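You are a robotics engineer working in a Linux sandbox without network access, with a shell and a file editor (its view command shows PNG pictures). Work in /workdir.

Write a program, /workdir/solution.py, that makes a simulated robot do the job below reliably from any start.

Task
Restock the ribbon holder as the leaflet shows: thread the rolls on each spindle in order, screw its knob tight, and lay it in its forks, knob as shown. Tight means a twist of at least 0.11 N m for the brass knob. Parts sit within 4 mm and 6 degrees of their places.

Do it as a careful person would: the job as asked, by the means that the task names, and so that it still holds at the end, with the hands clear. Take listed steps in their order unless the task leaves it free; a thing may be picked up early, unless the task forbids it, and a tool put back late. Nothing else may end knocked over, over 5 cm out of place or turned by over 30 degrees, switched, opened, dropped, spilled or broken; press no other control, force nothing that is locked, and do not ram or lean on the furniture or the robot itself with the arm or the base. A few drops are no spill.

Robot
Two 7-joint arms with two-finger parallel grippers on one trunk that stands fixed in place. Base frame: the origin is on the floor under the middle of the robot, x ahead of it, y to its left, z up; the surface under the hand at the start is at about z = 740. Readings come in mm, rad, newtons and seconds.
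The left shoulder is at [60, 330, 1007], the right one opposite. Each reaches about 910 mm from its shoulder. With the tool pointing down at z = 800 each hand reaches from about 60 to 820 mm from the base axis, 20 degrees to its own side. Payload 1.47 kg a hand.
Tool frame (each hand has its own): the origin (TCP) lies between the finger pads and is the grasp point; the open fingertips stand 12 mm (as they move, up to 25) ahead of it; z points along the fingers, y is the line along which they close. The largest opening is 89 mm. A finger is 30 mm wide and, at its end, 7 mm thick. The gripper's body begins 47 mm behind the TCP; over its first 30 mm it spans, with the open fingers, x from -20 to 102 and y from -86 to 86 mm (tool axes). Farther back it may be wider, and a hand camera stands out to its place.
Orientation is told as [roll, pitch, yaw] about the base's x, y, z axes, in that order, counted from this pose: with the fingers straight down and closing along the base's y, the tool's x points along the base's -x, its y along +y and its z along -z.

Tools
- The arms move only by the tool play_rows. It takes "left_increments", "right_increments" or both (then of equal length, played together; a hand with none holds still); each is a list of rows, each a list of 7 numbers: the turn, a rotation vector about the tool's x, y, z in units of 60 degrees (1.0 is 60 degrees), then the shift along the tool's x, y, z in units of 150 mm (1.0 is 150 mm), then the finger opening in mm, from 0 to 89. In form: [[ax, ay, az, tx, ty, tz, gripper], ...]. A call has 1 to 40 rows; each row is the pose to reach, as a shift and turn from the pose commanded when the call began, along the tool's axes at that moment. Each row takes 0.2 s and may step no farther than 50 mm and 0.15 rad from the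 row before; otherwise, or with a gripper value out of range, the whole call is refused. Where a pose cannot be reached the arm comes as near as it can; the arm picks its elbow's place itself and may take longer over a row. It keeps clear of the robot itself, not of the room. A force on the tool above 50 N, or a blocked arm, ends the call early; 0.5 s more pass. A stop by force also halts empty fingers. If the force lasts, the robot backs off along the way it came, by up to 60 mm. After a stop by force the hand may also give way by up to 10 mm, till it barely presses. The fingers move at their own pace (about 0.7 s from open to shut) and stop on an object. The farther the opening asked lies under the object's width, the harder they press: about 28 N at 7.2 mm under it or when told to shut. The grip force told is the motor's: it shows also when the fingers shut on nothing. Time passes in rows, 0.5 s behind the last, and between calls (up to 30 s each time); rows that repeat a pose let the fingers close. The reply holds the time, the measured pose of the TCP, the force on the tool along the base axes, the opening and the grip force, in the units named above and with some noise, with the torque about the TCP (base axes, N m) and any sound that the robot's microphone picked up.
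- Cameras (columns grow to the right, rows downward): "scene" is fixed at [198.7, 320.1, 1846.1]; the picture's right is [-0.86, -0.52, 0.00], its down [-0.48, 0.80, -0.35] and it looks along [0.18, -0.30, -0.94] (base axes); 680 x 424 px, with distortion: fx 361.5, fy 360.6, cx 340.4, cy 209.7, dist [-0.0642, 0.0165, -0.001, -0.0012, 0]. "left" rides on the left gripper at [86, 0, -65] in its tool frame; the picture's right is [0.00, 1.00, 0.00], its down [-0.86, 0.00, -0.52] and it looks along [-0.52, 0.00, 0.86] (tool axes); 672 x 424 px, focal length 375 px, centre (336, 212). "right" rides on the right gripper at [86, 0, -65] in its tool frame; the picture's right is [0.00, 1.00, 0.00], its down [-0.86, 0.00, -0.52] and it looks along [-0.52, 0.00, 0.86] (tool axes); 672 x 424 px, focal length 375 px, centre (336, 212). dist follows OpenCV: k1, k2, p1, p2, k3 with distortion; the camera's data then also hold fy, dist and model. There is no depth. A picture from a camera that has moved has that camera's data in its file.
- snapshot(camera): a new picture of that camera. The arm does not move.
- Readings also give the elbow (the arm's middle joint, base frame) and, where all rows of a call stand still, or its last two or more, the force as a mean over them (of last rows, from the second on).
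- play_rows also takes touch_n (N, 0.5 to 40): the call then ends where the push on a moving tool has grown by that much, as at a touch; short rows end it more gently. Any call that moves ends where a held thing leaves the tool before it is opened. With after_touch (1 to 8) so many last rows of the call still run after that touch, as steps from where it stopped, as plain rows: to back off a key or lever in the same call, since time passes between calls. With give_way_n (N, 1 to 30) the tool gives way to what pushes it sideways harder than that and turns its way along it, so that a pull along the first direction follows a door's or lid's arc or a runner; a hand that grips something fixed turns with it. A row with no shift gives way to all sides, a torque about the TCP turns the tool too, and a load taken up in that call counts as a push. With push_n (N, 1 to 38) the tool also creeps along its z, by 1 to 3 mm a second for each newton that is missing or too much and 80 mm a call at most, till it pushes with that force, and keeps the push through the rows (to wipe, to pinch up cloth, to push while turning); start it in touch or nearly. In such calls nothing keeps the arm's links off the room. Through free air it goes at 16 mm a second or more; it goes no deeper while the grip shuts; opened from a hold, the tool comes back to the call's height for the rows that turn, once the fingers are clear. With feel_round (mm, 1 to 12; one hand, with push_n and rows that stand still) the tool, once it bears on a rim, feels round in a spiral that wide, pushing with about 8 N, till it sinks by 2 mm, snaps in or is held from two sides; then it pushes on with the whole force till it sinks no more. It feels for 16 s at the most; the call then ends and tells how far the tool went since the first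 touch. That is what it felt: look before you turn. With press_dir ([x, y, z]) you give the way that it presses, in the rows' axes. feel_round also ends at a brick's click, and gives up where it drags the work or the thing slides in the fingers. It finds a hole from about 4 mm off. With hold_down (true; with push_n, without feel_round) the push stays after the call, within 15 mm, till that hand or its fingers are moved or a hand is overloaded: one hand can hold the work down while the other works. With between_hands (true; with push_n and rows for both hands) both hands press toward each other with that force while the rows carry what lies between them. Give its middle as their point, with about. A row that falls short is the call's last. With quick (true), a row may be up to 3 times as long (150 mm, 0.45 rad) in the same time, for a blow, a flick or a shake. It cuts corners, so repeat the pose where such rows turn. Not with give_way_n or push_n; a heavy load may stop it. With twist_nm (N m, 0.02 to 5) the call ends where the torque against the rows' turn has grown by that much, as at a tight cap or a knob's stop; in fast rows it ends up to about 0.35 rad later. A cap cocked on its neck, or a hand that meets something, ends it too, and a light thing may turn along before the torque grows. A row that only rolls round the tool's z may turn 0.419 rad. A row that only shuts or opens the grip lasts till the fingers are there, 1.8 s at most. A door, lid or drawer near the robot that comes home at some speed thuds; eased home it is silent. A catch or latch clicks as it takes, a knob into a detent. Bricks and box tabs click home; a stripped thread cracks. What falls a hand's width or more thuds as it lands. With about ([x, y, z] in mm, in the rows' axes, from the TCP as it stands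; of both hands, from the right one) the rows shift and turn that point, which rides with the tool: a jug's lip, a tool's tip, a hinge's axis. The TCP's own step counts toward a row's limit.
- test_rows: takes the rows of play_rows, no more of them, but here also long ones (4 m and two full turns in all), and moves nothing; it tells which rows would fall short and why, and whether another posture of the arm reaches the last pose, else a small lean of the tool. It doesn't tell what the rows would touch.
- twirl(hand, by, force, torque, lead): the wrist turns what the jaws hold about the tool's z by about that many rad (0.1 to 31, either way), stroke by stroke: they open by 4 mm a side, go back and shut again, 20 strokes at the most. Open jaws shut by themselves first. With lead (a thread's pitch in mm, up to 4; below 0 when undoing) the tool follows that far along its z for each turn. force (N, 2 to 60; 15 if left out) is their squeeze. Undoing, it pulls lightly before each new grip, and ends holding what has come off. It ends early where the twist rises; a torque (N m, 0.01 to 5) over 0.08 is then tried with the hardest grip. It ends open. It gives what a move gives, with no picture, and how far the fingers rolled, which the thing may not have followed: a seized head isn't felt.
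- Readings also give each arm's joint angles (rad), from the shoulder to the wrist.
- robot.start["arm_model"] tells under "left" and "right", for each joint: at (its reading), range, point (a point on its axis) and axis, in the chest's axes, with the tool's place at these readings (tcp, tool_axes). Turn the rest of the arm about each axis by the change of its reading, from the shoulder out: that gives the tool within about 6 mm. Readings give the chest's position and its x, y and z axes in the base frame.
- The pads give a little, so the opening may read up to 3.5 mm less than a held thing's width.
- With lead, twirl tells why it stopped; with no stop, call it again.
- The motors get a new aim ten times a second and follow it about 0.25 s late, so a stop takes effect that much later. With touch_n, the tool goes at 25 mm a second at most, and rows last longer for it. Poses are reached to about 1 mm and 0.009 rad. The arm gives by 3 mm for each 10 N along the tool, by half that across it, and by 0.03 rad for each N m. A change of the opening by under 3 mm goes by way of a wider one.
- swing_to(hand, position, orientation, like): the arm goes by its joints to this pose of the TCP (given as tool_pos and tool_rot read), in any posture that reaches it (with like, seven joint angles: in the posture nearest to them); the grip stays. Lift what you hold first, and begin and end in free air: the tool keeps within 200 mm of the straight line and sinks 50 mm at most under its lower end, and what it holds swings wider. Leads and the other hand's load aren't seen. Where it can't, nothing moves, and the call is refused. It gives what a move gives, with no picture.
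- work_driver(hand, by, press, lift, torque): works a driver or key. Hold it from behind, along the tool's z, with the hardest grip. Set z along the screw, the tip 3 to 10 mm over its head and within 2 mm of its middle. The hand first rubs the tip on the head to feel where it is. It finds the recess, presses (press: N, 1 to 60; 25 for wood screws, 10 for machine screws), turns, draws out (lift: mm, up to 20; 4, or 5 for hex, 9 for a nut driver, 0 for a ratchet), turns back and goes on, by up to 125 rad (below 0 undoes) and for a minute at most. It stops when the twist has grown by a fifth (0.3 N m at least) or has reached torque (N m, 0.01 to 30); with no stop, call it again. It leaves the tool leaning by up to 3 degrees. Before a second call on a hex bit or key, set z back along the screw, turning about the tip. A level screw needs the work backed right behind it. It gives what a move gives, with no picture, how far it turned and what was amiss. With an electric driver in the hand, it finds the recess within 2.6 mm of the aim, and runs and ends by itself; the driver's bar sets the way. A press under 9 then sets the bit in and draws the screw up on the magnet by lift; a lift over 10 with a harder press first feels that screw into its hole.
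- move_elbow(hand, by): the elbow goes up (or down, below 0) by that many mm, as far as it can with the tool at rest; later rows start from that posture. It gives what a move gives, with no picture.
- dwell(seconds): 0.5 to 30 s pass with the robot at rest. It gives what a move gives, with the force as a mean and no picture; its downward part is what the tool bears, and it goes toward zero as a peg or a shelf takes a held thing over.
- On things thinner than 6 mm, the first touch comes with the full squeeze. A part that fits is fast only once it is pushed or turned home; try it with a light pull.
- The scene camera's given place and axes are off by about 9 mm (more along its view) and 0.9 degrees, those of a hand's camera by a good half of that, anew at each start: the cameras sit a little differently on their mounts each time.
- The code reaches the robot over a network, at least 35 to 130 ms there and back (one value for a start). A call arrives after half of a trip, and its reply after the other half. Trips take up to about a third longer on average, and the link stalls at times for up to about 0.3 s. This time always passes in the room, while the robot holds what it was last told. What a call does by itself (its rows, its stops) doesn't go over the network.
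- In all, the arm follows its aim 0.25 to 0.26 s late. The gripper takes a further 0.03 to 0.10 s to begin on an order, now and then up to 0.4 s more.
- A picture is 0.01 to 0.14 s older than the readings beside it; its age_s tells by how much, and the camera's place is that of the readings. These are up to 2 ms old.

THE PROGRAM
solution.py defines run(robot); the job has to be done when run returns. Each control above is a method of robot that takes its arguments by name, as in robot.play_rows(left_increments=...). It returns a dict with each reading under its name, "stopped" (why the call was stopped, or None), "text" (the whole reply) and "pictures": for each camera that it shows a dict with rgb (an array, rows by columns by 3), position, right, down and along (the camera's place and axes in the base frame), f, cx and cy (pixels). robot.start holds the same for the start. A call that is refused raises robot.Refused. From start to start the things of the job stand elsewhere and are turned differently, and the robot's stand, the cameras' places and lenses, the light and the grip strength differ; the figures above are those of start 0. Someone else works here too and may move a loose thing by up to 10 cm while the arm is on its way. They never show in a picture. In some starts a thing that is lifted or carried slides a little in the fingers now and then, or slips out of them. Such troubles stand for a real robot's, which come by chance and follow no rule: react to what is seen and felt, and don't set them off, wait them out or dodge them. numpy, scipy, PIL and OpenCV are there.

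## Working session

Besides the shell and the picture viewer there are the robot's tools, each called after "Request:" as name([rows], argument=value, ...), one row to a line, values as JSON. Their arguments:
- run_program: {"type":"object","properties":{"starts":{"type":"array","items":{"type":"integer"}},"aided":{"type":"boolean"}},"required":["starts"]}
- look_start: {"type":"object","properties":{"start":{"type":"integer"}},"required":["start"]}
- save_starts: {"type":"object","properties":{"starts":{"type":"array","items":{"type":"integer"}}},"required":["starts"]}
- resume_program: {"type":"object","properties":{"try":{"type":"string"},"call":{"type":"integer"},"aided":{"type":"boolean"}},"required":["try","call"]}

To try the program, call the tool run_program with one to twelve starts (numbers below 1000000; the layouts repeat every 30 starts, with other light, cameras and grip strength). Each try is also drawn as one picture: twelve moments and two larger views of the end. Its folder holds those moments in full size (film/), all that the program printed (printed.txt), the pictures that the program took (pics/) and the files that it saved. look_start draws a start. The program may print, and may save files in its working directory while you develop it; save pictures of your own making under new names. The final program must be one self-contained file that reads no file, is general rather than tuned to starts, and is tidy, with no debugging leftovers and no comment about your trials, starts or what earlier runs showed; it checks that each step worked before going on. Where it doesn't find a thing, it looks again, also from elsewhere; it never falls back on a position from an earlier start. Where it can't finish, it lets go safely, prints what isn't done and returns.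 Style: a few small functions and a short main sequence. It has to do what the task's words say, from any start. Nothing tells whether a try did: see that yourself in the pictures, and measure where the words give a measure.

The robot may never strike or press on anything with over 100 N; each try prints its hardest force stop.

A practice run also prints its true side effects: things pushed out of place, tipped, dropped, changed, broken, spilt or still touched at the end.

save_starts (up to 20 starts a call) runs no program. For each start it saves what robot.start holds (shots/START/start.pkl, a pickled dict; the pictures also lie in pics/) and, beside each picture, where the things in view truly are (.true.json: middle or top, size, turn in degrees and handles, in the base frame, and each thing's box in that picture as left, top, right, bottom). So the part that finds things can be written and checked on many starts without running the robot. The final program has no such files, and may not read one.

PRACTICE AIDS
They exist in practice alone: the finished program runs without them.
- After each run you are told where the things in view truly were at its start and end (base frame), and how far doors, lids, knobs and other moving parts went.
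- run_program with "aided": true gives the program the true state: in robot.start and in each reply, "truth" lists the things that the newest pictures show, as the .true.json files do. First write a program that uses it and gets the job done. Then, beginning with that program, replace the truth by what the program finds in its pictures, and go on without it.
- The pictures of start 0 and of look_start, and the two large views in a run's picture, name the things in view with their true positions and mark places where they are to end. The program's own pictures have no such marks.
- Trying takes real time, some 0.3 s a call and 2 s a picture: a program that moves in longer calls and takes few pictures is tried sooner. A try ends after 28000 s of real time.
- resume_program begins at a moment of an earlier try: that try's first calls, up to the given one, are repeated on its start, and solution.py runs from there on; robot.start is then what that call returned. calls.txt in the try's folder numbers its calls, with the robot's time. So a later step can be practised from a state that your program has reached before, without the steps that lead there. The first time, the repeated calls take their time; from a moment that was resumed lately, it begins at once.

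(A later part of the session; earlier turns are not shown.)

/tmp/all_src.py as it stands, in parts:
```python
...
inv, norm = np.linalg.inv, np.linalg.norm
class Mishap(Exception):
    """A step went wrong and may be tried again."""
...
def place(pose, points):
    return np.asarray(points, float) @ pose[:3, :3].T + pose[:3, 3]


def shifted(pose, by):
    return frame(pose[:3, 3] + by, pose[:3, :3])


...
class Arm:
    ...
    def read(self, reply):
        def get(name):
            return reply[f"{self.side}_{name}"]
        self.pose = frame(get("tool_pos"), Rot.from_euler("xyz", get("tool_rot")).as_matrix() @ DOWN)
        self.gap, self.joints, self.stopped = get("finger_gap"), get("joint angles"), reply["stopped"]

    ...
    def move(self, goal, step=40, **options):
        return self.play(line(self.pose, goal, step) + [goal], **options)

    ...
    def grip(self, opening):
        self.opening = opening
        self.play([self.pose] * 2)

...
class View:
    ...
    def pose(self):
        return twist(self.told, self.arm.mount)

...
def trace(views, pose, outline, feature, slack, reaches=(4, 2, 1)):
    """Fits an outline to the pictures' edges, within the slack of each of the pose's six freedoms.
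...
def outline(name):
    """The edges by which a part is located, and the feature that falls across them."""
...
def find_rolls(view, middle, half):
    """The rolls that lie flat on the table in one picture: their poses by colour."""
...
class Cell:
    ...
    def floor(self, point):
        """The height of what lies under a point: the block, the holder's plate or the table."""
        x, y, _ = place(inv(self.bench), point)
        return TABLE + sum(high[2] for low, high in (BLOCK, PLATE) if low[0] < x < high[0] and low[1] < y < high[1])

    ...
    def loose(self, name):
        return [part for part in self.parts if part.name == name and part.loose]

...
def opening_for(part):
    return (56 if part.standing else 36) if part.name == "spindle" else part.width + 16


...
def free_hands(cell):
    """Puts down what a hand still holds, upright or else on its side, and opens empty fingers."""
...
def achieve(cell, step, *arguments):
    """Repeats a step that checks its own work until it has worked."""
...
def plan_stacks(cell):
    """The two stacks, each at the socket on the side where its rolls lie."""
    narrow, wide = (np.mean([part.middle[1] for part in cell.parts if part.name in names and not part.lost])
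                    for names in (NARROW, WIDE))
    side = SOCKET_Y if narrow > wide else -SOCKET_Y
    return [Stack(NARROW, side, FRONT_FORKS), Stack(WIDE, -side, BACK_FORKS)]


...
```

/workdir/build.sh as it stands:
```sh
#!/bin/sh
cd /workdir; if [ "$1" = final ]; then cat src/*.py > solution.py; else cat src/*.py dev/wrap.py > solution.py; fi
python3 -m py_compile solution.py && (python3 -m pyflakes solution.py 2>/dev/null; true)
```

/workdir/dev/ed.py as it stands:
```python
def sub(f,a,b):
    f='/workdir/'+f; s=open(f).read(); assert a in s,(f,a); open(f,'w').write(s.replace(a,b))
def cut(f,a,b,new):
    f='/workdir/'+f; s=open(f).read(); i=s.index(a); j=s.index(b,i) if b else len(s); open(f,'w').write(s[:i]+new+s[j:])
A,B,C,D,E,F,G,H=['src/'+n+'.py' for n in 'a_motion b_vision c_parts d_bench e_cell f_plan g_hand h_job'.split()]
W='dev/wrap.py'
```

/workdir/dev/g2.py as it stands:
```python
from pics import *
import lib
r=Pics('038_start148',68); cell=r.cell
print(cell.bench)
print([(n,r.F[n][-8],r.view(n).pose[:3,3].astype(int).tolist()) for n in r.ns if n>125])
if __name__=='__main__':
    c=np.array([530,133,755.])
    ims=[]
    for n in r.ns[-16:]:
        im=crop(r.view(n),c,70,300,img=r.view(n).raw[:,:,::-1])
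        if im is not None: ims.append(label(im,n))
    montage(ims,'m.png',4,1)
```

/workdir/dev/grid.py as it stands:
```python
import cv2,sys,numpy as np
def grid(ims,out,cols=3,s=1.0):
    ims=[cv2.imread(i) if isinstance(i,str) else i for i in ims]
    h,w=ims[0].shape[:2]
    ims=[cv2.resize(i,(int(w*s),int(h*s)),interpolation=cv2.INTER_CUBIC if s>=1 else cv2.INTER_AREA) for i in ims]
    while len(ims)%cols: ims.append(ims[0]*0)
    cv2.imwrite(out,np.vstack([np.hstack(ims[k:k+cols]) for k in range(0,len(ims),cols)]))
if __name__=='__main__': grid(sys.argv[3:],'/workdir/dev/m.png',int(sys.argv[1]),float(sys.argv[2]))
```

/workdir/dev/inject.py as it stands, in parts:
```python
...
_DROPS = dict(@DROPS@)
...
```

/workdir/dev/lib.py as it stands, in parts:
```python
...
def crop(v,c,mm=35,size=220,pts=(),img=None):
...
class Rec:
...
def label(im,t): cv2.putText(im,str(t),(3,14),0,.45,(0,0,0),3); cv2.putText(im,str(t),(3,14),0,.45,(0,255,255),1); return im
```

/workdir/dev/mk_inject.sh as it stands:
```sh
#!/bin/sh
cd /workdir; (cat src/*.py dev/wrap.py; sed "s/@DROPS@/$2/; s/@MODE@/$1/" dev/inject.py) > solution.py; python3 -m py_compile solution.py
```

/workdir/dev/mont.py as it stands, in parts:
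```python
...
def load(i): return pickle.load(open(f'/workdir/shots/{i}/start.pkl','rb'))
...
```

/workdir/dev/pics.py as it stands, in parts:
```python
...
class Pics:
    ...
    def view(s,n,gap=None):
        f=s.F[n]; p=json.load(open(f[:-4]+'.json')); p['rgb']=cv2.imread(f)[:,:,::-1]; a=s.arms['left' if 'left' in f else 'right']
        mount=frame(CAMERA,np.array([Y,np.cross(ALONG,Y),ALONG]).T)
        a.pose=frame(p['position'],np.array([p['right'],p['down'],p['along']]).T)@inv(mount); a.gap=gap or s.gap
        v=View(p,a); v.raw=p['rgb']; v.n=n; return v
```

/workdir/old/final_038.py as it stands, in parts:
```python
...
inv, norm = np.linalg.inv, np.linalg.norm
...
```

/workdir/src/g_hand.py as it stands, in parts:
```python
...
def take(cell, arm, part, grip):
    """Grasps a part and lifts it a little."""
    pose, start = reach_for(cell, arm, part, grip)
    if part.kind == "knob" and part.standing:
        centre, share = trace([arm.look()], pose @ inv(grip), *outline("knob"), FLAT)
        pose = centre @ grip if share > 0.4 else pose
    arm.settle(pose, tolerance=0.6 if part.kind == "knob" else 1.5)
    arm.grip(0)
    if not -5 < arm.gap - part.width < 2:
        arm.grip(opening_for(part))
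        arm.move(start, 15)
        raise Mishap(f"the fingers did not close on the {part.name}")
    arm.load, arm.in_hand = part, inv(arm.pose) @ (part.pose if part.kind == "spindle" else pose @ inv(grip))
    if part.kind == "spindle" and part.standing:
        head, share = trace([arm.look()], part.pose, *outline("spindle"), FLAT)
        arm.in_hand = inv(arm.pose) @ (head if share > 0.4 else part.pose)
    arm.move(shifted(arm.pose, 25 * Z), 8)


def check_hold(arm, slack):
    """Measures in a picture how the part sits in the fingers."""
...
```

View /workdir/dev/m.png

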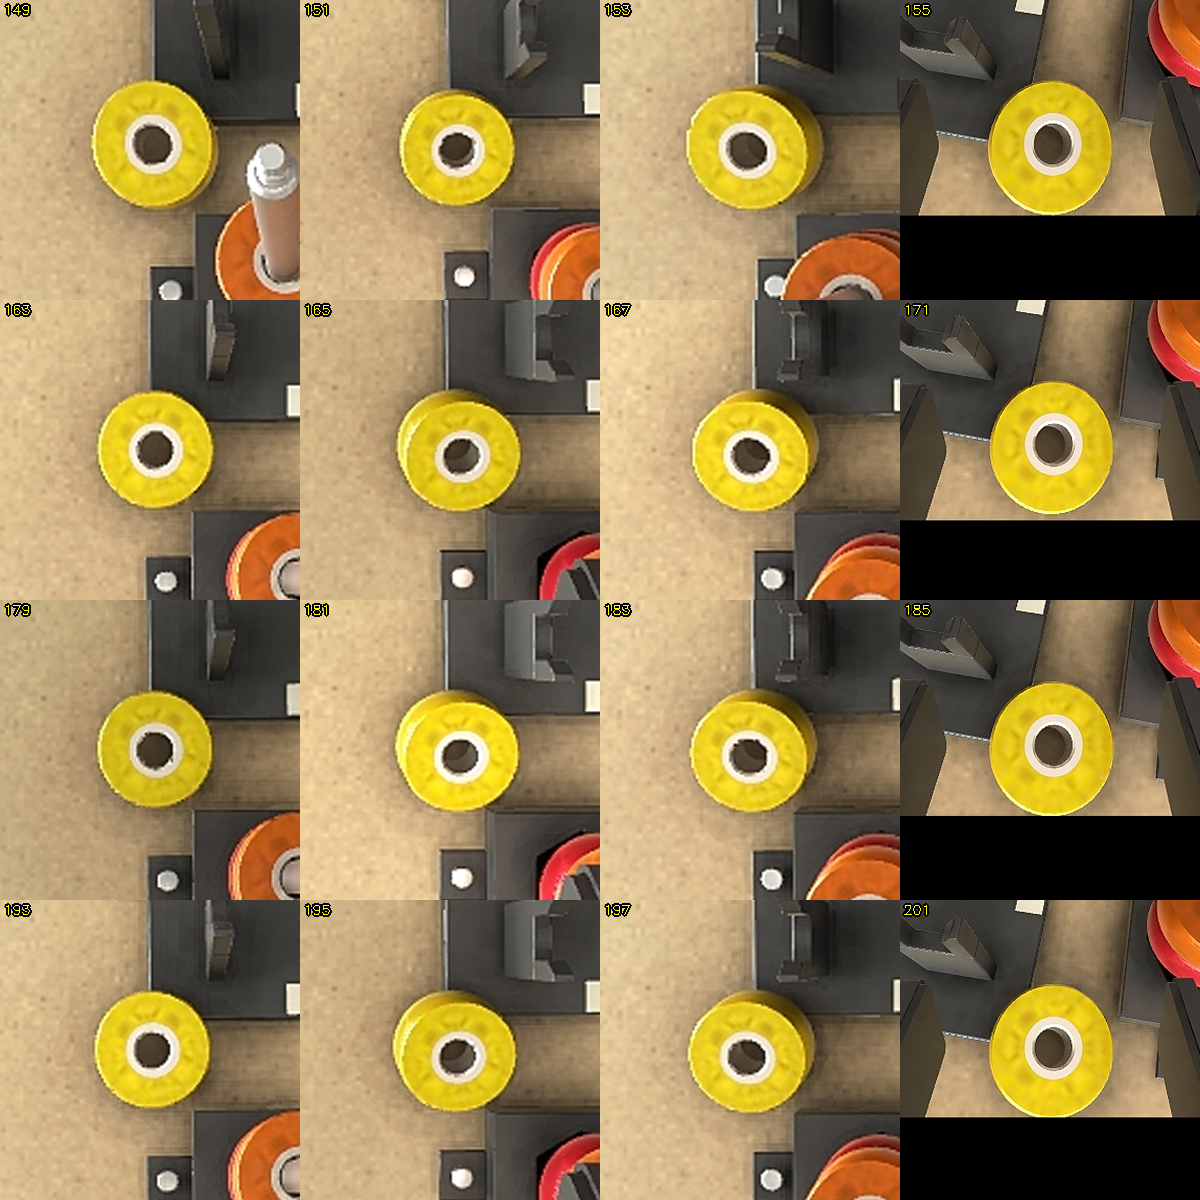

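```bash
cd /workdir; cat > solution.py <<'EOF'
def run(robot):
    print(robot.start['text'])
    robot.snapshot(camera='left')
EOF
cd dev; cat > g3.py <<'EOF'
from g2 import *
y=cell.loose('yellow')[0]
for n in 149,151,153,155,171,185,201:
    v=r.view(n); R=find_rolls(v,np.array([530,133]),(60,60))
    P=R.get('yellow')
    if P is not None:
        Q,s=trace([v],P,*outline('yellow'),(9,9,9,0,0,0),(2,1.5,1))
        print(n,P[:3,3],Q[:3,3],s,cell.floor(P[:3,3]))
EOF
python3 g3.py | tail -7
```

```text
149 [530.9 131.2 740. ] [524.8 128.  758. ] 1.0 740.0
151 [529.8 130.  740. ] [529.5 130.6 747.5] 0.9895833333333334 740.0
153 [529.7 132.2 740. ] [529.5 130.2 744.8] 0.9479166666666666 740.0
155 [529.4 130.2 740. ] [529.2 130.5 744.2] 0.9791666666666666 740.0
171 [528.9 130.1 740. ] [528.6 130.3 744. ] 0.9791666666666666 740.0
185 [528.8 130.7 740. ] [528.5 130.8 744.4] 1.0 740.0
201 [528.7 131.7 740. ] [528.5 131.9 743.9] 0.9791666666666666 740.0
```

Request:
resume_program(try="038_start148", call=158)

```text
start 148: the program ran to its end; ended at 337 s after 1 calls; force stops 0; side effects: ribbon roll02 is still touched; picture: runs/039_start148/film.png
truly, at the start (base frame, mm): silver spindle middle [349.0, -50.0, 831.0], turned 173.0 degrees; narrow ribbon roll middle [530.0, 220.0, 750.0], turned 66.0 degrees; narrow ribbon roll middle [405.0, 172.0, 750.0], turned -177.0 degrees; narrow ribbon roll middle [717.0, 289.0, 750.0], turned -107.0 degrees; narrow ribbon roll middle [376.0, 52.0, 750.0], turned -172.0 degrees; narrow ribbon roll middle [536.0, 448.0, 750.0], turned 84.0 degrees; narrow ribbon roll middle [356.0, 441.0, 750.0], turned -91.0 degrees; narrow ribbon roll middle [438.0, 294.0, 750.0], turned -168.0 degrees; silver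 spindle middle [355.0, -150.0, 831.0], turned -96.0 degrees; wide ribbon roll middle [585.0, -290.0, 754.0], turned -59.0 degrees; wide ribbon roll middle [371.0, -284.0, 754.0], turned -91.0 degrees; wide ribbon roll middle [599.0, -159.0, 754.0], turned 15.0 degrees; wide ribbon roll middle [495.0, -156.0, 754.0], turned 17.0 degrees; wide ribbon roll middle [461.0, -305.0, 754.0], turned -38.0 degrees; brass knob middle [410.0, -71.0, 756.0], turned 40.0 degrees; brass knob middle [689.0, -191.0, 756.0], turned 37.0 degrees
truly, at the end (base frame, mm): silver spindle middle [470.0, 75.0, 835.0], turned 150.0 degrees; narrow ribbon roll middle [471.0, 74.0, 782.0], turned 49.0 degrees; narrow ribbon roll middle [470.0, 74.0, 801.0], turned -146.0 degrees; narrow ribbon roll middle [531.0, 131.0, 755.0], turned -122.0 degrees; narrow ribbon roll middle [376.0, 52.0, 750.0], turned -172.0 degrees; narrow ribbon roll middle [536.0, 448.0, 750.0], turned 84.0 degrees; narrow ribbon roll middle [356.0, 441.0, 750.0], turned -91.0 degrees; silver spindle middle [470.0, -35.0, 835.0], turned -89.0 degrees; wide ribbon roll middle [585.0, -290.0, 754.0], turned -59.0 degrees; wide ribbon roll middle [371.0, -284.0, 754.0], turned -91.0 degrees; wide ribbon roll middle [599.0, -159.0, 754.0], turned 15.0 degrees; wide ribbon roll middle [495.0, -156.0, 754.0], turned 17.0 degrees; wide ribbon roll middle [461.0, -305.0, 754.0], turned -38.0 degrees; brass knob middle [410.0, -380.0, 756.0], turned 70.0 degrees; brass knob middle [689.0, -191.0, 756.0], turned 37.0 degrees; leaflet middle [865.0, -71.0, 873.0], turned -80.0 degrees
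t: 337.4
left_tool_pos: [529.3, 141.3, 770.0]
left_tool_rot: [-0.01, 0.96, 1.744]
left_force: [1.6, 1.8, 1.6]
left_mean force: [1.16, 2.43, 1.68]
left_wrist_torque: [0.03, 0.0, 0.04]
left_finger_gap: 54.4
left_finger_force: 28.1
left_joint angles: [0.161, 0.492, -0.08, 2.208, 1.531, 0.944, -2.601]
left_elbow: [241.7, 305.8, 1240.4]
right_tool_pos: [228.5, -639.6, 1100.1]
right_tool_rot: [0.003, -0.003, 2.269]
right_force: [-1.6, 0.7, 0.1]
right_mean force: [0.06, -0.13, 0.04]
right_wrist_torque: [-0.01, -0.01, 0.01]
right_finger_gap: 53.4
right_finger_force: 0.0
right_joint angles: [-0.442, -0.483, -0.469, 2.058, -0.215, 1.524, 0.019]
right_elbow: [-36.3, -310.7, 1288.8]
left joints allow a turn about the tool's z of: [0.349, -5.585]
chest position: [-0.1, -0.1, 1007.0]
chest axes: [[1.0, 0.0, 0.0], [0.0, 1.0, -0.0001], [0.0, 0.0001, 1.0]]
```

```bash
cd /workdir/dev; cat > e.py <<'EOF'
from ed import *
sub(G,'''    if not -5 < arm.gap - part.width < 2:
        arm.grip(opening_for(part))
''','''    if not -5 < arm.gap - part.width < (2 if part.bands else 7):
        arm.blocked.append(pose)
        arm.grip(opening_for(part))
''')
sub(G,'''    arm.move(shifted(arm.pose, 25 * Z), 8)
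''','''    arm.move(shifted(arm.pose, 25 * Z), 8)
    if arm.gap > part.width + 2:
        raise Mishap(f"the {part.name} sits askew in the fingers")
''')
EOF
python3 e.py; cat ../runs/038_start148/pics/000_left.json | head -c 400; echo; cat >> inject.py <<'EOF'
if '@MODE@' == 'rolls':
    def restock(cell):
        natural = norm(np.array(cell.arms[0].robot.start['pictures']['left']['position']) - @KEY@) < 1
        if natural: _DROPS.clear()
        achieve(cell, survey)
        stacks = plan_stacks(cell)
        for stack in stacks: achieve(cell, check_socket, stack)
        for knob in cell.loose("knob"):
            if any(norm(knob.pose[:3, 3] - place(cell.bench, stack.socket)) < 90 for stack in stacks):
                achieve(cell, set_aside, knob, cell.bench[:3, 3])
        for stack in stacks:
            if not stack.parts: achieve(cell, seat_spindle, stack)
        for stack in stacks:
            achieve(cell, check_socket, stack)
            for name in stack.names:
                try: achieve(cell, thread_roll, stack, name)
                except Unfinished as e: print('FAILED', name, e); free_hands(cell)
                if natural and name == 'yellow': return
EOF
python3 - <<'EOF'
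import json
p=json.load(open('/workdir/runs/038_start148/pics/000_left.json'))['position']
f='/workdir/dev/inject.py'; s=open(f).read(); open(f,'w').write(s.replace('@KEY@',str(p)))
EOF
./mk_inject.sh rolls "roll=12"; grep -h "grip<take<fetch<thread\|grip<take<fetch<put_knob\|grip<take<lay" ../runs/03[347]*/log.txt | sed 's/.* \([a-z_<]*take[a-z_<]*\) .* gap \([0-9.]*\) .*/\1 \2/' | awk '{k=$1" "int($2*2)/2; c[k]++} END{for(k in c) print k, c[k]}' | sort -k1,1 -k2,2n
```

```text
{"position": [283.5, 128.7, 1155.0], "right": [-0.0011, 1.0, -0.0003], "down": [0.8567, 0.0011, 0.5159], "along": [0.5159, 0.0002, -0.8567], "f": 374.7, "cx": 336.0, "cy": 212.0, "age_s": 0.023}
_play<grip<take<fetch<thread_roll<_try 0 2
_play<grip<take<fetch<thread_roll<_try 51.5 6
_play<grip<take<fetch<thread_roll<_try 52 4
_play<grip<take<fetch<thread_roll<_try 68 2
grip<take<fetch<put_knob_on<screw_knob 31.5 2
grip<take<fetch<thread_roll 0 1
grip<take<fetch<thread_roll 51 1
grip<take<fetch<thread_roll 51.5 3
grip<take<fetch<thread_roll 52 4
grip<take<fetch<thread_roll 57.5 4
grip<take<fetch<thread_roll 58 1
grip<take<fetch<thread_roll 68 1
grip<take<lay_spindle 51.5 1
grip<take<lay_spindle 57.5 1
```

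Request:
run_program(starts=[148,236,237,239,243], aided=true)

```text
start 148: the program ran to its end; ended at 318 s after 148 calls; force stops 0; side effects: none; picture: runs/040_start148/film.png
truly, at the start (base frame, mm): silver spindle middle [349.0, -50.0, 831.0], turned 173.0 degrees; narrow ribbon roll middle [530.0, 220.0, 750.0], turned 66.0 degrees; narrow ribbon roll middle [405.0, 172.0, 750.0], turned -177.0 degrees; narrow ribbon roll middle [717.0, 289.0, 750.0], turned -107.0 degrees; narrow ribbon roll middle [376.0, 52.0, 750.0], turned -172.0 degrees; narrow ribbon roll middle [536.0, 448.0, 750.0], turned 84.0 degrees; narrow ribbon roll middle [356.0, 441.0, 750.0], turned -91.0 degrees; narrow ribbon roll middle [438.0, 294.0, 750.0], turned -168.0 degrees; silver spindle middle [355.0, -150.0, 831.0], turned -96.0 degrees; wide ribbon roll middle [585.0, -290.0, 754.0], turned -59.0 degrees; wide ribbon roll middle [371.0, -284.0, 754.0], turned -91.0 degrees; wide ribbon roll middle [599.0, -159.0, 754.0], turned 15.0 degrees; wide ribbon roll middle [495.0, -156.0, 754.0], turned 17.0 degrees; wide ribbon roll middle [461.0, -305.0, 754.0], turned -38.0 degrees; brass knob middle [410.0, -71.0, 756.0], turned 40.0 degrees; brass knob middle [689.0, -191.0, 756.0], turned 37.0 degrees
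truly, at the end (base frame, mm): silver spindle middle [470.0, 75.0, 835.0], turned 150.0 degrees; narrow ribbon roll middle [469.0, 76.0, 782.0], turned 49.0 degrees; narrow ribbon roll middle [469.0, 76.0, 801.0], turned -146.0 degrees; narrow ribbon roll middle [470.0, 75.0, 821.0], turned -157.0 degrees; narrow ribbon roll middle [376.0, 52.0, 750.0], turned -172.0 degrees; narrow ribbon roll middle [536.0, 448.0, 750.0], turned 84.0 degrees; narrow ribbon roll middle [356.0, 441.0, 750.0], turned -91.0 degrees; narrow ribbon roll middle [438.0, 294.0, 750.0], turned -168.0 degrees; silver spindle middle [470.0, -35.0, 835.0], turned -90.0 degrees; wide ribbon roll middle [585.0, -290.0, 754.0], turned -59.0 degrees; wide ribbon roll middle [371.0, -284.0, 754.0], turned -91.0 degrees; wide ribbon roll middle [599.0, -159.0, 754.0], turned 15.0 degrees; wide ribbon roll middle [495.0, -156.0, 754.0], turned 17.0 degrees; wide ribbon roll middle [461.0, -305.0, 754.0], turned -38.0 degrees; brass knob middle [410.0, -380.0, 756.0], turned 70.0 degrees; brass knob middle [689.0, -191.0, 756.0], turned 37.0 degrees
end 148 318.1

start 236: the program ran to its end; ended at 1111 s after 563 calls; force stops 0; side effects: none; picture: runs/040_start236/film.png
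truly, at the start (base frame, mm): silver spindle middle [433.0, 208.0, 833.0], turned 40.0 degrees; narrow ribbon roll middle [335.0, 255.0, 750.0], turned 23.0 degrees; narrow ribbon roll middle [385.0, 539.0, 750.0], turned 141.0 degrees; narrow ribbon roll middle [646.0, 251.0, 750.0], turned 122.0 degrees; narrow ribbon roll middle [633.0, 374.0, 750.0], turned -123.0 degrees; narrow ribbon roll middle [629.0, 478.0, 750.0], turned -22.0 degrees; narrow ribbon roll middle [321.0, 7.0, 750.0], turned 76.0 degrees; narrow ribbon roll middle [392.0, 430.0, 750.0], turned -7.0 degrees; silver spindle middle [539.0, -111.0, 831.0], turned 178.0 degrees; wide ribbon roll middle [323.0, -209.0, 754.0], turned -166.0 degrees; wide ribbon roll middle [444.0, -151.0, 754.0], turned 169.0 degrees; wide ribbon roll middle [574.0, -286.0, 754.0], turned -117.0 degrees; wide ribbon roll middle [296.0, -106.0, 754.0], turned -12.0 degrees; wide ribbon roll middle [382.0, -376.0, 754.0], turned 54.0 degrees; brass knob middle [507.0, 278.0, 756.0], turned -32.0 degrees; brass knob middle [325.0, 109.0, 756.0], turned -118.0 degrees
truly, at the end (base frame, mm): silver spindle middle [420.0, 124.0, 835.0], turned 30.0 degrees; narrow ribbon roll middle [421.0, 124.0, 782.0], turned 32.0 degrees; narrow ribbon roll middle [421.0, 124.0, 801.0], turned 88.0 degrees; narrow ribbon roll middle [468.0, 146.0, 759.0], turned 108.0 degrees; narrow ribbon roll middle [419.0, 125.0, 821.0], turned 147.0 degrees; narrow ribbon roll middle [421.0, 124.0, 840.0], turned -147.0 degrees; narrow ribbon roll middle [421.0, 123.0, 860.0], turned -67.0 degrees; narrow ribbon roll middle [420.0, 126.0, 880.0], turned -23.0 degrees; silver spindle middle [420.0, 15.0, 835.0], turned 150.0 degrees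; wide ribbon roll middle [421.0, 14.0, 786.0], turned 50.0 degrees; wide ribbon roll middle [420.0, 14.0, 814.0], turned 170.0 degrees; wide ribbon roll middle [419.0, 16.0, 841.0], turned -58.0 degrees; wide ribbon roll middle [421.0, 14.0, 869.0], turned 66.0 degrees; wide ribbon roll middle [421.0, 14.0, 897.0], turned 42.0 degrees; brass knob middle [507.0, 278.0, 756.0], turned -32.0 degrees; brass knob middle [325.0, 109.0, 756.0], turned -118.0 degrees
[102 t220] thread_roll: the red slipped out of the fingers
[137 t287] thread_roll: the orange slipped out of the fingers
[178 t384] thread_roll: the yellow slipped out of the fingers
[190 t402] thread_roll: no hand can get at the yellow
[196 t415] thread_roll: no hand can get at the yellow
[202 t429] thread_roll: no hand can get at the yellow
[208 t443] thread_roll: no hand can get at the yellow
[208 t443] FAILED yellow thread_roll failed again and again
[218 t469] thread_roll: the green slipped out of the fingers
[256 t533] thread_roll: the blue slipped out of the fingers
[290 t600] thread_roll: the purple slipped out of the fingers
[326 t665] thread_roll: the white slipped out of the fingers
[368 t756] thread_roll: the pink slipped out of the fingers
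[398 t812] thread_roll: the pink roll is not on the spindle
[414 t848] thread_roll: the teal slipped out of the fingers
[453 t908] thread_roll: the teal roll does not go on the spindle
[479 t958] thread_roll: the black slipped out of the fingers
[498 t990] thread_roll: the gold slipped out of the fingers
[534 t1059] thread_roll: the brown slipped out of the fingers
end 563 1111.0

start 237: the program ran to its end; ended at 1103 s after 571 calls; force stops 0; side effects: none; picture: runs/040_start237/film.png
truly, at the start (base frame, mm): silver spindle middle [640.0, 247.0, 831.0], turned -52.0 degrees; narrow ribbon roll middle [724.0, 238.0, 750.0], turned -97.0 degrees; narrow ribbon roll middle [515.0, 456.0, 750.0], turned 87.0 degrees; narrow ribbon roll middle [526.0, 182.0, 750.0], turned 80.0 degrees; narrow ribbon roll middle [386.0, 397.0, 750.0], turned -141.0 degrees; narrow ribbon roll middle [646.0, 383.0, 750.0], turned 14.0 degrees; narrow ribbon roll middle [419.0, 160.0, 750.0], turned 111.0 degrees; narrow ribbon roll middle [535.0, 322.0, 750.0], turned -111.0 degrees; silver spindle middle [702.0, -152.0, 831.0], turned 88.0 degrees; wide ribbon roll middle [594.0, -411.0, 754.0], turned -81.0 degrees; wide ribbon roll middle [352.0, -94.0, 754.0], turned 165.0 degrees; wide ribbon roll middle [623.0, -249.0, 754.0], turned -24.0 degrees; wide ribbon roll middle [435.0, -408.0, 754.0], turned 100.0 degrees; wide ribbon roll middle [477.0, -199.0, 754.0], turned 90.0 degrees; brass knob middle [347.0, 119.0, 756.0], turned 157.0 degrees; brass knob middle [483.0, -305.0, 756.0], turned 74.0 degrees
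truly, at the end (base frame, mm): silver spindle middle [470.0, 75.0, 835.0], turned -93.0 degrees; narrow ribbon roll middle [521.0, 96.0, 758.0], turned -175.0 degrees; narrow ribbon roll middle [470.0, 75.0, 782.0], turned 82.0 degrees; narrow ribbon roll middle [469.0, 74.0, 801.0], turned 64.0 degrees; narrow ribbon roll middle [470.0, 75.0, 821.0], turned -128.0 degrees; narrow ribbon roll middle [471.0, 76.0, 840.0], turned -88.0 degrees; narrow ribbon roll middle [469.0, 76.0, 860.0], turned 126.0 degrees; narrow ribbon roll middle [469.0, 76.0, 880.0], turned -150.0 degrees; silver spindle middle [470.0, -35.0, 835.0], turned 90.0 degrees; wide ribbon roll middle [471.0, -35.0, 786.0], turned 22.0 degrees; wide ribbon roll middle [469.0, -35.0, 814.0], turned 157.0 degrees; wide ribbon roll middle [470.0, -36.0, 841.0], turned 39.0 degrees; wide ribbon roll middle [469.0, -36.0, 869.0], turned 111.0 degrees; wide ribbon roll middle [471.0, -36.0, 897.0], turned 78.0 degrees; brass knob middle [347.0, 119.0, 756.0], turned 157.0 degrees; brass knob middle [483.0, -305.0, 756.0], turned 74.0 degrees
[97 t211] thread_roll: the red slipped out of the fingers
[121 t252] thread_roll: the red slipped out of the fingers
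[140 t292] thread_roll: the fingers did not close on the yellow
[140 t292] thread_roll: no hand can get at the red
[147 t312] thread_roll: no hand can get at the red
[147 t312] FAILED red thread_roll failed again and again
[159 t345] thread_roll: the orange slipped out of the fingers
[196 t411] thread_roll: the yellow slipped out of the fingers
[234 t489] thread_roll: the green slipped out of the fingers
[272 t563] thread_roll: the blue slipped out of the fingers
[308 t624] thread_roll: the purple slipped out of the fingers
[345 t692] thread_roll: the white slipped out of the fingers
[390 t775] thread_roll: the pink slipped out of the fingers
[428 t844] thread_roll: the teal slipped out of the fingers
[467 t930] thread_roll: the black slipped out of the fingers
[503 t992] thread_roll: the gold slipped out of the fingers
[545 t1062] thread_roll: the brown slipped out of the fingers
end 571 1103.3

start 239: the program ran to its end; ended at 1162 s after 551 calls; force stops 0; side effects: none; picture: runs/040_start239/film.png
truly, at the start (base frame, mm): silver spindle middle [459.0, 383.0, 831.0], turned 39.0 degrees; narrow ribbon roll middle [663.0, 539.0, 750.0], turned -1.0 degrees; narrow ribbon roll middle [453.0, 594.0, 750.0], turned -58.0 degrees; narrow ribbon roll middle [475.0, 300.0, 750.0], turned -133.0 degrees; narrow ribbon roll middle [358.0, 497.0, 750.0], turned -67.0 degrees; narrow ribbon roll middle [570.0, 491.0, 750.0], turned -52.0 degrees; narrow ribbon roll middle [443.0, 476.0, 750.0], turned -112.0 degrees; narrow ribbon roll middle [724.0, 389.0, 750.0], turned 167.0 degrees; silver spindle middle [607.0, 309.0, 831.0], turned 99.0 degrees; wide ribbon roll middle [379.0, -269.0, 754.0], turned -34.0 degrees; wide ribbon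 roll middle [508.0, -176.0, 754.0], turned 91.0 degrees; wide ribbon roll middle [635.0, -49.0, 754.0], turned -30.0 degrees; wide ribbon roll middle [480.0, -94.0, 754.0], turned 81.0 degrees; wide ribbon roll middle [525.0, -295.0, 754.0], turned 37.0 degrees; brass knob middle [362.0, 362.0, 756.0], turned 97.0 degrees; brass knob middle [375.0, 137.0, 756.0], turned 113.0 degrees
truly, at the end (base frame, mm): silver spindle middle [471.0, 65.0, 835.0], turned 30.0 degrees; narrow ribbon roll middle [518.0, 226.0, 758.0], turned -110.0 degrees; narrow ribbon roll middle [470.0, 175.0, 782.0], turned 145.0 degrees; narrow ribbon roll middle [469.0, 175.0, 801.0], turned 133.0 degrees; narrow ribbon roll middle [469.0, 175.0, 821.0], turned -108.0 degrees; narrow ribbon roll middle [471.0, 174.0, 840.0], turned -129.0 degrees; narrow ribbon roll middle [471.0, 174.0, 860.0], turned -141.0 degrees; narrow ribbon roll middle [470.0, 174.0, 880.0], turned 89.0 degrees; silver spindle middle [470.0, 175.0, 835.0], turned 90.0 degrees; wide ribbon roll middle [469.0, 65.0, 786.0], turned 87.0 degrees; wide ribbon roll middle [470.0, 64.0, 814.0], turned 71.0 degrees; wide ribbon roll middle [528.0, 34.0, 766.0], turned -38.0 degrees; wide ribbon roll middle [472.0, 64.0, 841.0], turned 112.0 degrees; wide ribbon roll middle [471.0, 66.0, 869.0], turned 107.0 degrees; brass knob middle [362.0, 362.0, 756.0], turned 97.0 degrees; brass knob middle [375.0, 137.0, 756.0], turned 113.0 degrees
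[97 t210] thread_roll: the red slipped out of the fingers
[119 t257] thread_roll: no hand can get at the red
[126 t277] thread_roll: no hand can get at the red
[132 t292] thread_roll: no hand can get at the red
[138 t306] thread_roll: no hand can get at the red
[138 t306] FAILED red thread_roll failed again and again
[149 t337] thread_roll: the orange slipped out of the fingers
[185 t405] thread_roll: the yellow slipped out of the fingers
[222 t481] thread_roll: the green slipped out of the fingers
[261 t567] thread_roll: the blue slipped out of the fingers
[295 t629] thread_roll: the purple slipped out of the fingers
[331 t694] thread_roll: the white slipped out of the fingers
[376 t789] thread_roll: the pink slipped out of the fingers
[412 t876] thread_roll: the teal slipped out of the fingers
[448 t954] thread_roll: the black slipped out of the fingers
[460 t978] thread_roll: no hand can get at the black
[473 t1012] thread_roll: there is no room round the black
[473 t1012] thread_roll: no hand can get at the black
[479 t1026] thread_roll: no hand can get at the black
[479 t1026] FAILED black thread_roll failed again and again
[488 t1050] thread_roll: the gold slipped out of the fingers
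[522 t1106] thread_roll: the brown slipped out of the fingers
end 551 1162.2

start 243: the program ran to its end; ended at 1088 s after 591 calls; force stops 0; side effects: none; picture: runs/040_start243/film.png
truly, at the start (base frame, mm): silver spindle middle [801.0, -91.0, 831.0], turned 124.0 degrees; narrow ribbon roll middle [475.0, 154.0, 750.0], turned -78.0 degrees; narrow ribbon roll middle [492.0, 336.0, 750.0], turned -84.0 degrees; narrow ribbon roll middle [598.0, 321.0, 750.0], turned 102.0 degrees; narrow ribbon roll middle [480.0, 246.0, 750.0], turned -103.0 degrees; narrow ribbon roll middle [701.0, 338.0, 750.0], turned 60.0 degrees; narrow ribbon roll middle [649.0, 224.0, 750.0], turned -75.0 degrees; narrow ribbon roll middle [735.0, 439.0, 750.0], turned -84.0 degrees; silver spindle middle [439.0, -226.0, 831.0], turned -82.0 degrees; wide ribbon roll middle [665.0, -322.0, 754.0], turned -150.0 degrees; wide ribbon roll middle [476.0, -27.0, 754.0], turned 39.0 degrees; wide ribbon roll middle [524.0, -373.0, 754.0], turned -81.0 degrees; wide ribbon roll middle [537.0, -236.0, 754.0], turned 5.0 degrees; wide ribbon roll middle [734.0, -210.0, 754.0], turned 146.0 degrees; brass knob middle [588.0, 480.0, 756.0], turned -16.0 degrees; brass knob middle [577.0, -119.0, 756.0], turned -174.0 degrees
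truly, at the end (base frame, mm): silver spindle middle [570.0, 124.0, 835.0], turned 150.0 degrees; narrow ribbon roll middle [571.0, 124.0, 782.0], turned -166.0 degrees; narrow ribbon roll middle [570.0, 124.0, 801.0], turned -169.0 degrees; narrow ribbon roll middle [570.0, 123.0, 821.0], turned 131.0 degrees; narrow ribbon roll middle [571.0, 124.0, 840.0], turned -58.0 degrees; narrow ribbon roll middle [570.0, 124.0, 860.0], turned 39.0 degrees; narrow ribbon roll middle [572.0, 124.0, 879.0], turned -73.0 degrees; narrow ribbon roll middle [572.0, 125.0, 899.0], turned -81.0 degrees; silver spindle middle [570.0, 15.0, 835.0], turned -90.0 degrees; wide ribbon roll middle [569.0, 15.0, 814.0], turned 75.0 degrees; wide ribbon roll middle [571.0, 14.0, 869.0], turned 130.0 degrees; wide ribbon roll middle [570.0, 13.0, 897.0], turned 149.0 degrees; brass knob middle [588.0, 480.0, 756.0], turned -16.0 degrees; brass knob middle [577.0, -119.0, 756.0], turned -174.0 degrees; leaflet middle [979.0, 92.0, 873.0], turned -91.0 degrees
[113 t261] thread_roll: the fingers did not close on the red
[129 t290] thread_roll: the red slipped out of the fingers
[170 t347] thread_roll: the red roll does not go on the spindle
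[197 t398] thread_roll: the orange slipped out of the fingers
[231 t462] thread_roll: the yellow slipped out of the fingers
[278 t550] thread_roll: the green slipped out of the fingers
[312 t610] thread_roll: the blue slipped out of the fingers
[347 t668] thread_roll: the purple slipped out of the fingers
[381 t728] thread_roll: the white slipped out of the fingers
[423 t805] thread_roll: the pink slipped out of the fingers
[458 t864] thread_roll: the teal slipped out of the fingers
[494 t925] thread_roll: the black slipped out of the fingers
[531 t994] thread_roll: the gold slipped out of the fingers
[566 t1051] thread_roll: the brown slipped out of the fingers
end 591 1088.4
```

```bash
cd /workdir; ./build.sh final; diff solution.py old/final_038.py; cd dev; cat > g4.py <<'EOF'
from lib import *
CASES=[('040_start236',(178,190),'yellow',[468,146,759]),('040_start237',(97,147),'red',[521,96,758]),('040_start239',(97,126),'red',[518,226,758]),('040_start239',(448,473),'black',[528,34,766])]
if __name__=='__main__':
    ims=[]
    for run,(a,b),name,c in CASES:
        r=Rec(run); print(run,name,place(inv(r.arms['left'].bench),c))
        V=[r.view(n) for n in r.who if a<n<=b][-4:]
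        for v in V:
            im=crop(v,np.array(c,float),90,300,img=v.raw[:,:,::-1])
            ims.append(label(im if im is not None else np.zeros((300,300,3),np.uint8),f'{run[-3:]} {v.n}'))
        print([ (t['centre'],t['tilt']) for t in V[-1].truth if norm(np.array(t['centre'])-c)<25])
    montage(ims,'m.png',4,1)
EOF
python3 g4.py; for x in "236 178 191" "237 97 148" "239 97 127" "239 448 474"; do set -- $x; echo == $x; awk -v a="^$2 " -v b="^$3 " '$0~a{p=1} $0~b{p=0} p' ../runs/040_start$1/log.txt | grep -v "snapshot\|look_from\|shows" | cut -c1-150; done; grep -c askew ../runs/040*/log.txt
```

```text
1118,1119c1118
<     if not -5 < arm.gap - part.width < (2 if part.bands else 7):
<         arm.blocked.append(pose)
---
>     if not -5 < arm.gap - part.width < 2:
1128,1129d1126
<     if arm.gap > part.width + 2:
<         raise Mishap(f"the {part.name} sits askew in the fingers")
040_start236 yellow [47.8 77.4 19. ]
[([468.0, 146.0, 759.0], 157)]
040_start237 red [50.7 76.2 18. ]
[([521.0, 96.0, 758.0], 21)]
040_start239 red [ 47.3 105.2  18. ]
[([521.0, 223.0, 758.0], 20)]
040_start239 black [ 57.  -86.9  26. ]
[([528.0, 34.0, 766.0], 8)]
== 236 178 191
178 t384 l _play<fly<thread_roll 2 [464.4, 141.3, 1018.7] F [-0.3, -0.2, -0.5] gap 0.0 q [0.6, -0.2, -0.4, 2.1, 0.6, 1.2, -1.8] ez 1304 
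!!! thread_roll: the yellow slipped out of the fingers
179 t385 l _play<grip<free_hands 2 [464.4, 141.3, 1018.7] F [-0.2, -0.2, 0.5] gap 43.5 q [0.6, -0.2, -0.4, 2.1, 0.6, 1.2, -1.8] ez 1304 
    locate yellow True (array([470.4, 147.4, 749.8]), array([0., 0., 1.]))
    plan_fetch none
!!! thread_roll: no hand can get at the yellow
== 237 97 148
97 t211 l _play<move<take<fetch<thread_roll 5 [717.3, 236.4, 797.2] F [-0.6, 0.9, 0.1] gap 0.1 q [0.3, 0.6, -0.2, 1.9, -0.4, -0.0, 0.6] ez 1211 stoppe
!!! thread_roll: the red slipped out of the fingers
98 t212 l _play<grip<free_hands 2 [717.3, 236.5, 797.1] F [-0.5, -0.2, 1.0] gap 44.0 q [0.3, 0.6, -0.2, 1.9, -0.4, -0.0, 0.6] ez 1211 
    locate red True (array([721.3, 236.6, 749.8]), array([0., 0., 1.]))
    plan_fetch red left tilt 35 polar [ 662.    -8.1 -236.9    0.1   -0.6    8.1] stretch 466 stopover None
    locate red True (array([721.6, 236.3, 749.8]), array([0., 0., 1.]))
114 t238 l _play<fly<reach_for<take<fetch<thread_roll 4 [715.7, 238.0, 826.3] F [-0.2, 0.0, -0.5] gap 67.8 q [0.3, 0.6, -0.2, 2.0, -0.1, 0.0, 0.3] ez 
115 t241 l _play<move<reach_for<take<fetch<thread_roll 7 [715.6, 238.2, 768.4] F [-1.1, 0.2, -0.7] gap 67.8 q [0.3, 0.7, -0.2, 1.9, -0.1, -0.1, 0.3] e
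116 t242 l _play<move<settle<take<fetch<thread_roll 2 [715.6, 236.1, 770.7] F [-0.6, -0.4, 0.3] gap 67.8 q [0.3, 0.7, -0.2, 1.9, -0.1, -0.1, 0.3] ez 1
117 t243 l _play<grip<take<fetch<thread_roll 2 [715.6, 235.7, 771.1] F [1.2, 0.6, 2.4] gap 51.4 q [0.3, 0.7, -0.2, 1.9, -0.1, -0.1, 0.3] ez 1193 
118 t245 l _play<move<take<fetch<thread_roll 5 [714.6, 236.1, 797.4] F [-0.1, -0.6, 0.3] gap 51.4 q [0.3, 0.6, -0.2, 2.0, -0.1, -0.1, 0.3] ez 1210 
119 t249 l _play<fly<thread_roll 19 [529.2, 101.5, 1016.2] F [-0.1, 0.2, -0.8] gap 51.4 q [0.2, -0.1, 0.1, 2.1, 0.6, 0.8, -1.2] ez 1303 
120 t250 l _play<fly<thread_roll 3 [500.3, 90.1, 1018.7] F [0.1, -0.3, 0.3] gap 63.7 q [0.3, -0.1, 0.1, 2.1, 0.6, 0.9, -1.4] ez 1302  heard: thud
121 t252 l _play<fly<thread_roll 2 [500.1, 90.0, 1018.7] F [0.4, 0.0, -0.1] gap 0.1 q [0.3, -0.1, 0.1, 2.1, 0.6, 0.9, -1.4] ez 1302 
!!! thread_roll: the red slipped out of the fingers
122 t253 l _play<grip<free_hands 2 [500.1, 90.0, 1018.7] F [-0.1, -0.6, 0.9] gap 44.2 q [0.3, -0.1, 0.1, 2.1, 0.6, 0.9, -1.4] ez 1302 
    locate red True (array([524.3,  98.3, 749.8]), array([0., 0., 1.]))
    plan_fetch none
    plan_fetch yellow left tilt 35 polar [ 487.   -17.  -236.9   -0.5   -0.3  -63. ] stretch 368 stopover None
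    locate yellow True (array([526.5, 181.4, 749.8]), array([0., 0., 1.]))
136 t284 l _play<fly<reach_for<take<fetch<set_aside<make_room<fetch<thread_roll 4 [527.0, 188.6, 824.7] F [-0.1, 0.4, 0.1] gap 67.6 q [-0.1, 0.2, 0.2,
137 t287 l _play<move<reach_for<take<fetch<set_aside<make_room<fetch<thread_roll 7 [526.0, 187.0, 770.0] F [0.4, 0.2, 0.0] gap 67.6 q [-0.1, 0.4, 0.2,
138 t289 l _play<grip<take<fetch<set_aside<make_room<fetch<thread_roll 2 [525.8, 186.8, 770.0] F [-0.4, 0.0, 0.2] gap 0.2 q [-0.1, 0.4, 0.2, 2.3, 1.1,
139 t290 l _play<grip<take<fetch<set_aside<make_room<fetch<thread_roll 2 [525.7, 186.7, 770.0] F [0.0, 0.0, -0.2] gap 68.6 q [-0.1, 0.4, 0.2, 2.3, 1.1
140 t292 l _play<move<take<fetch<set_aside<make_room<fetch<thread_roll 5 [527.2, 186.6, 826.7] F [0.5, -0.5, -0.3] gap 68.6 q [-0.1, 0.2, 0.2, 2.3, 1.
!!! thread_roll: the fingers did not close on the yellow
    plan_fetch none
!!! thread_roll: no hand can get at the red
    locate red True (array([523.8,  98.1, 749.8]), array([0., 0., 1.]))
    plan_fetch none
!!! thread_roll: no hand can get at the red
!!! FAILED red thread_roll failed again and again
    plan_fetch orange left tilt 35 polar [ 469.2   16.1 -236.9   -0.6   -0.2  -66.1] stretch 358 stopover None
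== 239 97 127
97 t210 l _play<fly<thread_roll 2 [491.4, 196.7, 1018.1] F [0.0, 1.1, -0.1] gap 0.1 q [0.6, -0.2, -0.5, 2.2, 0.6, 1.1, -1.6] ez 1301 
!!! thread_roll: the red slipped out of the fingers
98 t211 l _play<grip<free_hands 2 [491.4, 196.7, 1018.1] F [0.4, -0.4, 0.4] gap 44.0 q [0.6, -0.2, -0.5, 2.2, 0.6, 1.1, -1.6] ez 1301 
    locate red True (array([523.7, 228.1, 749.8]), array([0., 0., 1.]))
    plan_fetch none
    plan_fetch yellow left tilt 35 polar [ 416.2   -3.2 -237.1   -0.6   -0.   -86.8] stretch 358 stopover None
    locate yellow True (array([476.1, 300.9, 749.8]), array([0., 0., 1.]))
112 t244 l _play<fly<reach_for<take<fetch<set_aside<make_room<fetch<thread_roll 4 [475.2, 306.2, 826.0] F [0.1, 0.0, -0.2] gap 67.4 q [0.2, 0.2, -0.4,
113 t247 l _play<move<reach_for<take<fetch<set_aside<make_room<fetch<thread_roll 7 [475.7, 307.4, 769.7] F [-0.3, 0.8, -0.2] gap 67.4 q [0.2, 0.4, -0.
114 t248 l _play<grip<take<fetch<set_aside<make_room<fetch<thread_roll 2 [475.6, 307.4, 769.8] F [-1.0, -0.5, -0.1] gap 52.2 q [0.2, 0.4, -0.4, 2.3, 1
115 t250 l _play<move<take<fetch<set_aside<make_room<fetch<thread_roll 5 [475.7, 307.1, 793.8] F [-0.1, 0.5, 0.0] gap 52.2 q [0.2, 0.3, -0.4, 2.3, 0.9
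116 t252 l _play<fly<put_down<set_aside<make_room<fetch<thread_roll 5 [452.2, 338.7, 794.7] F [0.1, 0.9, 0.0] gap 52.2 q [0.2, 0.2, -0.5, 2.4, 0.9, 1.
117 t254 l _play<move<put_down<set_aside<make_room<fetch<thread_roll 10 [451.9, 340.0, 769.7] F [-0.1, -0.2, 0.8] gap 52.2 q [0.1, 0.3, -0.4, 2.3, 0.9
118 t256 l _play<grip<release<put_down<set_aside<make_room<fetch<thread_roll 2 [451.9, 340.0, 769.6] F [-0.1, -0.8, 0.4] gap 65.6 q [0.1, 0.3, -0.4, 2
119 t257 l _play<move<release<put_down<set_aside<make_room<fetch<thread_roll 4 [452.4, 339.6, 839.5] F [-0.8, 0.3, -0.2] gap 65.6 q [0.2, 0.1, -0.5, 2
    plan_fetch none
!!! thread_roll: no hand can get at the red
    locate red True (array([522.7, 227.2, 749.8]), array([0., 0., 1.]))
    plan_fetch none
!!! thread_roll: no hand can get at the red
== 239 448 474
448 t954 r _play<fly<thread_roll 2 [469.8, 60.4, 1016.6] F [-0.1, -0.1, 0.5] gap 0.5 q [0.2, 0.0, 0.4, 2.1, 0.6, 0.7, -1.2] ez 1297 
!!! thread_roll: the black slipped out of the fingers
449 t955 r _play<grip<free_hands 2 [469.8, 60.4, 1016.6] F [-0.2, 0.1, -0.6] gap 44.2 q [0.2, 0.0, 0.4, 2.1, 0.6, 0.7, -1.2] ez 1297 
    locate black True (array([531.2,  37. , 753.9]), array([0., 0., 1.]))
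    plan_fetch none
!!! thread_roll: no hand can get at the black
    locate black True (array([529. ,  37.6, 753.9]), array([0., 0., 1.]))
    plan_fetch black left tilt 0 polar [ 552.6  -32.  -242.8    0.     0.    32. ] stretch 477 stopover [-105.   -70.6]
    locate black False (array([529. ,  37.6, 753.9]), array([0., 0., 1.]))
    locate black True (array([532.3,  32.2, 753.9]), array([0., 0., 1.]))
!!! thread_roll: there is no room round the black
    plan_fetch none
!!! thread_roll: no hand can get at the black
../runs/040_start148/log.txt:0
../runs/040_start236/log.txt:0
../runs/040_start237/log.txt:0
../runs/040_start239/log.txt:0
../runs/040_start243/log.txt:0
```

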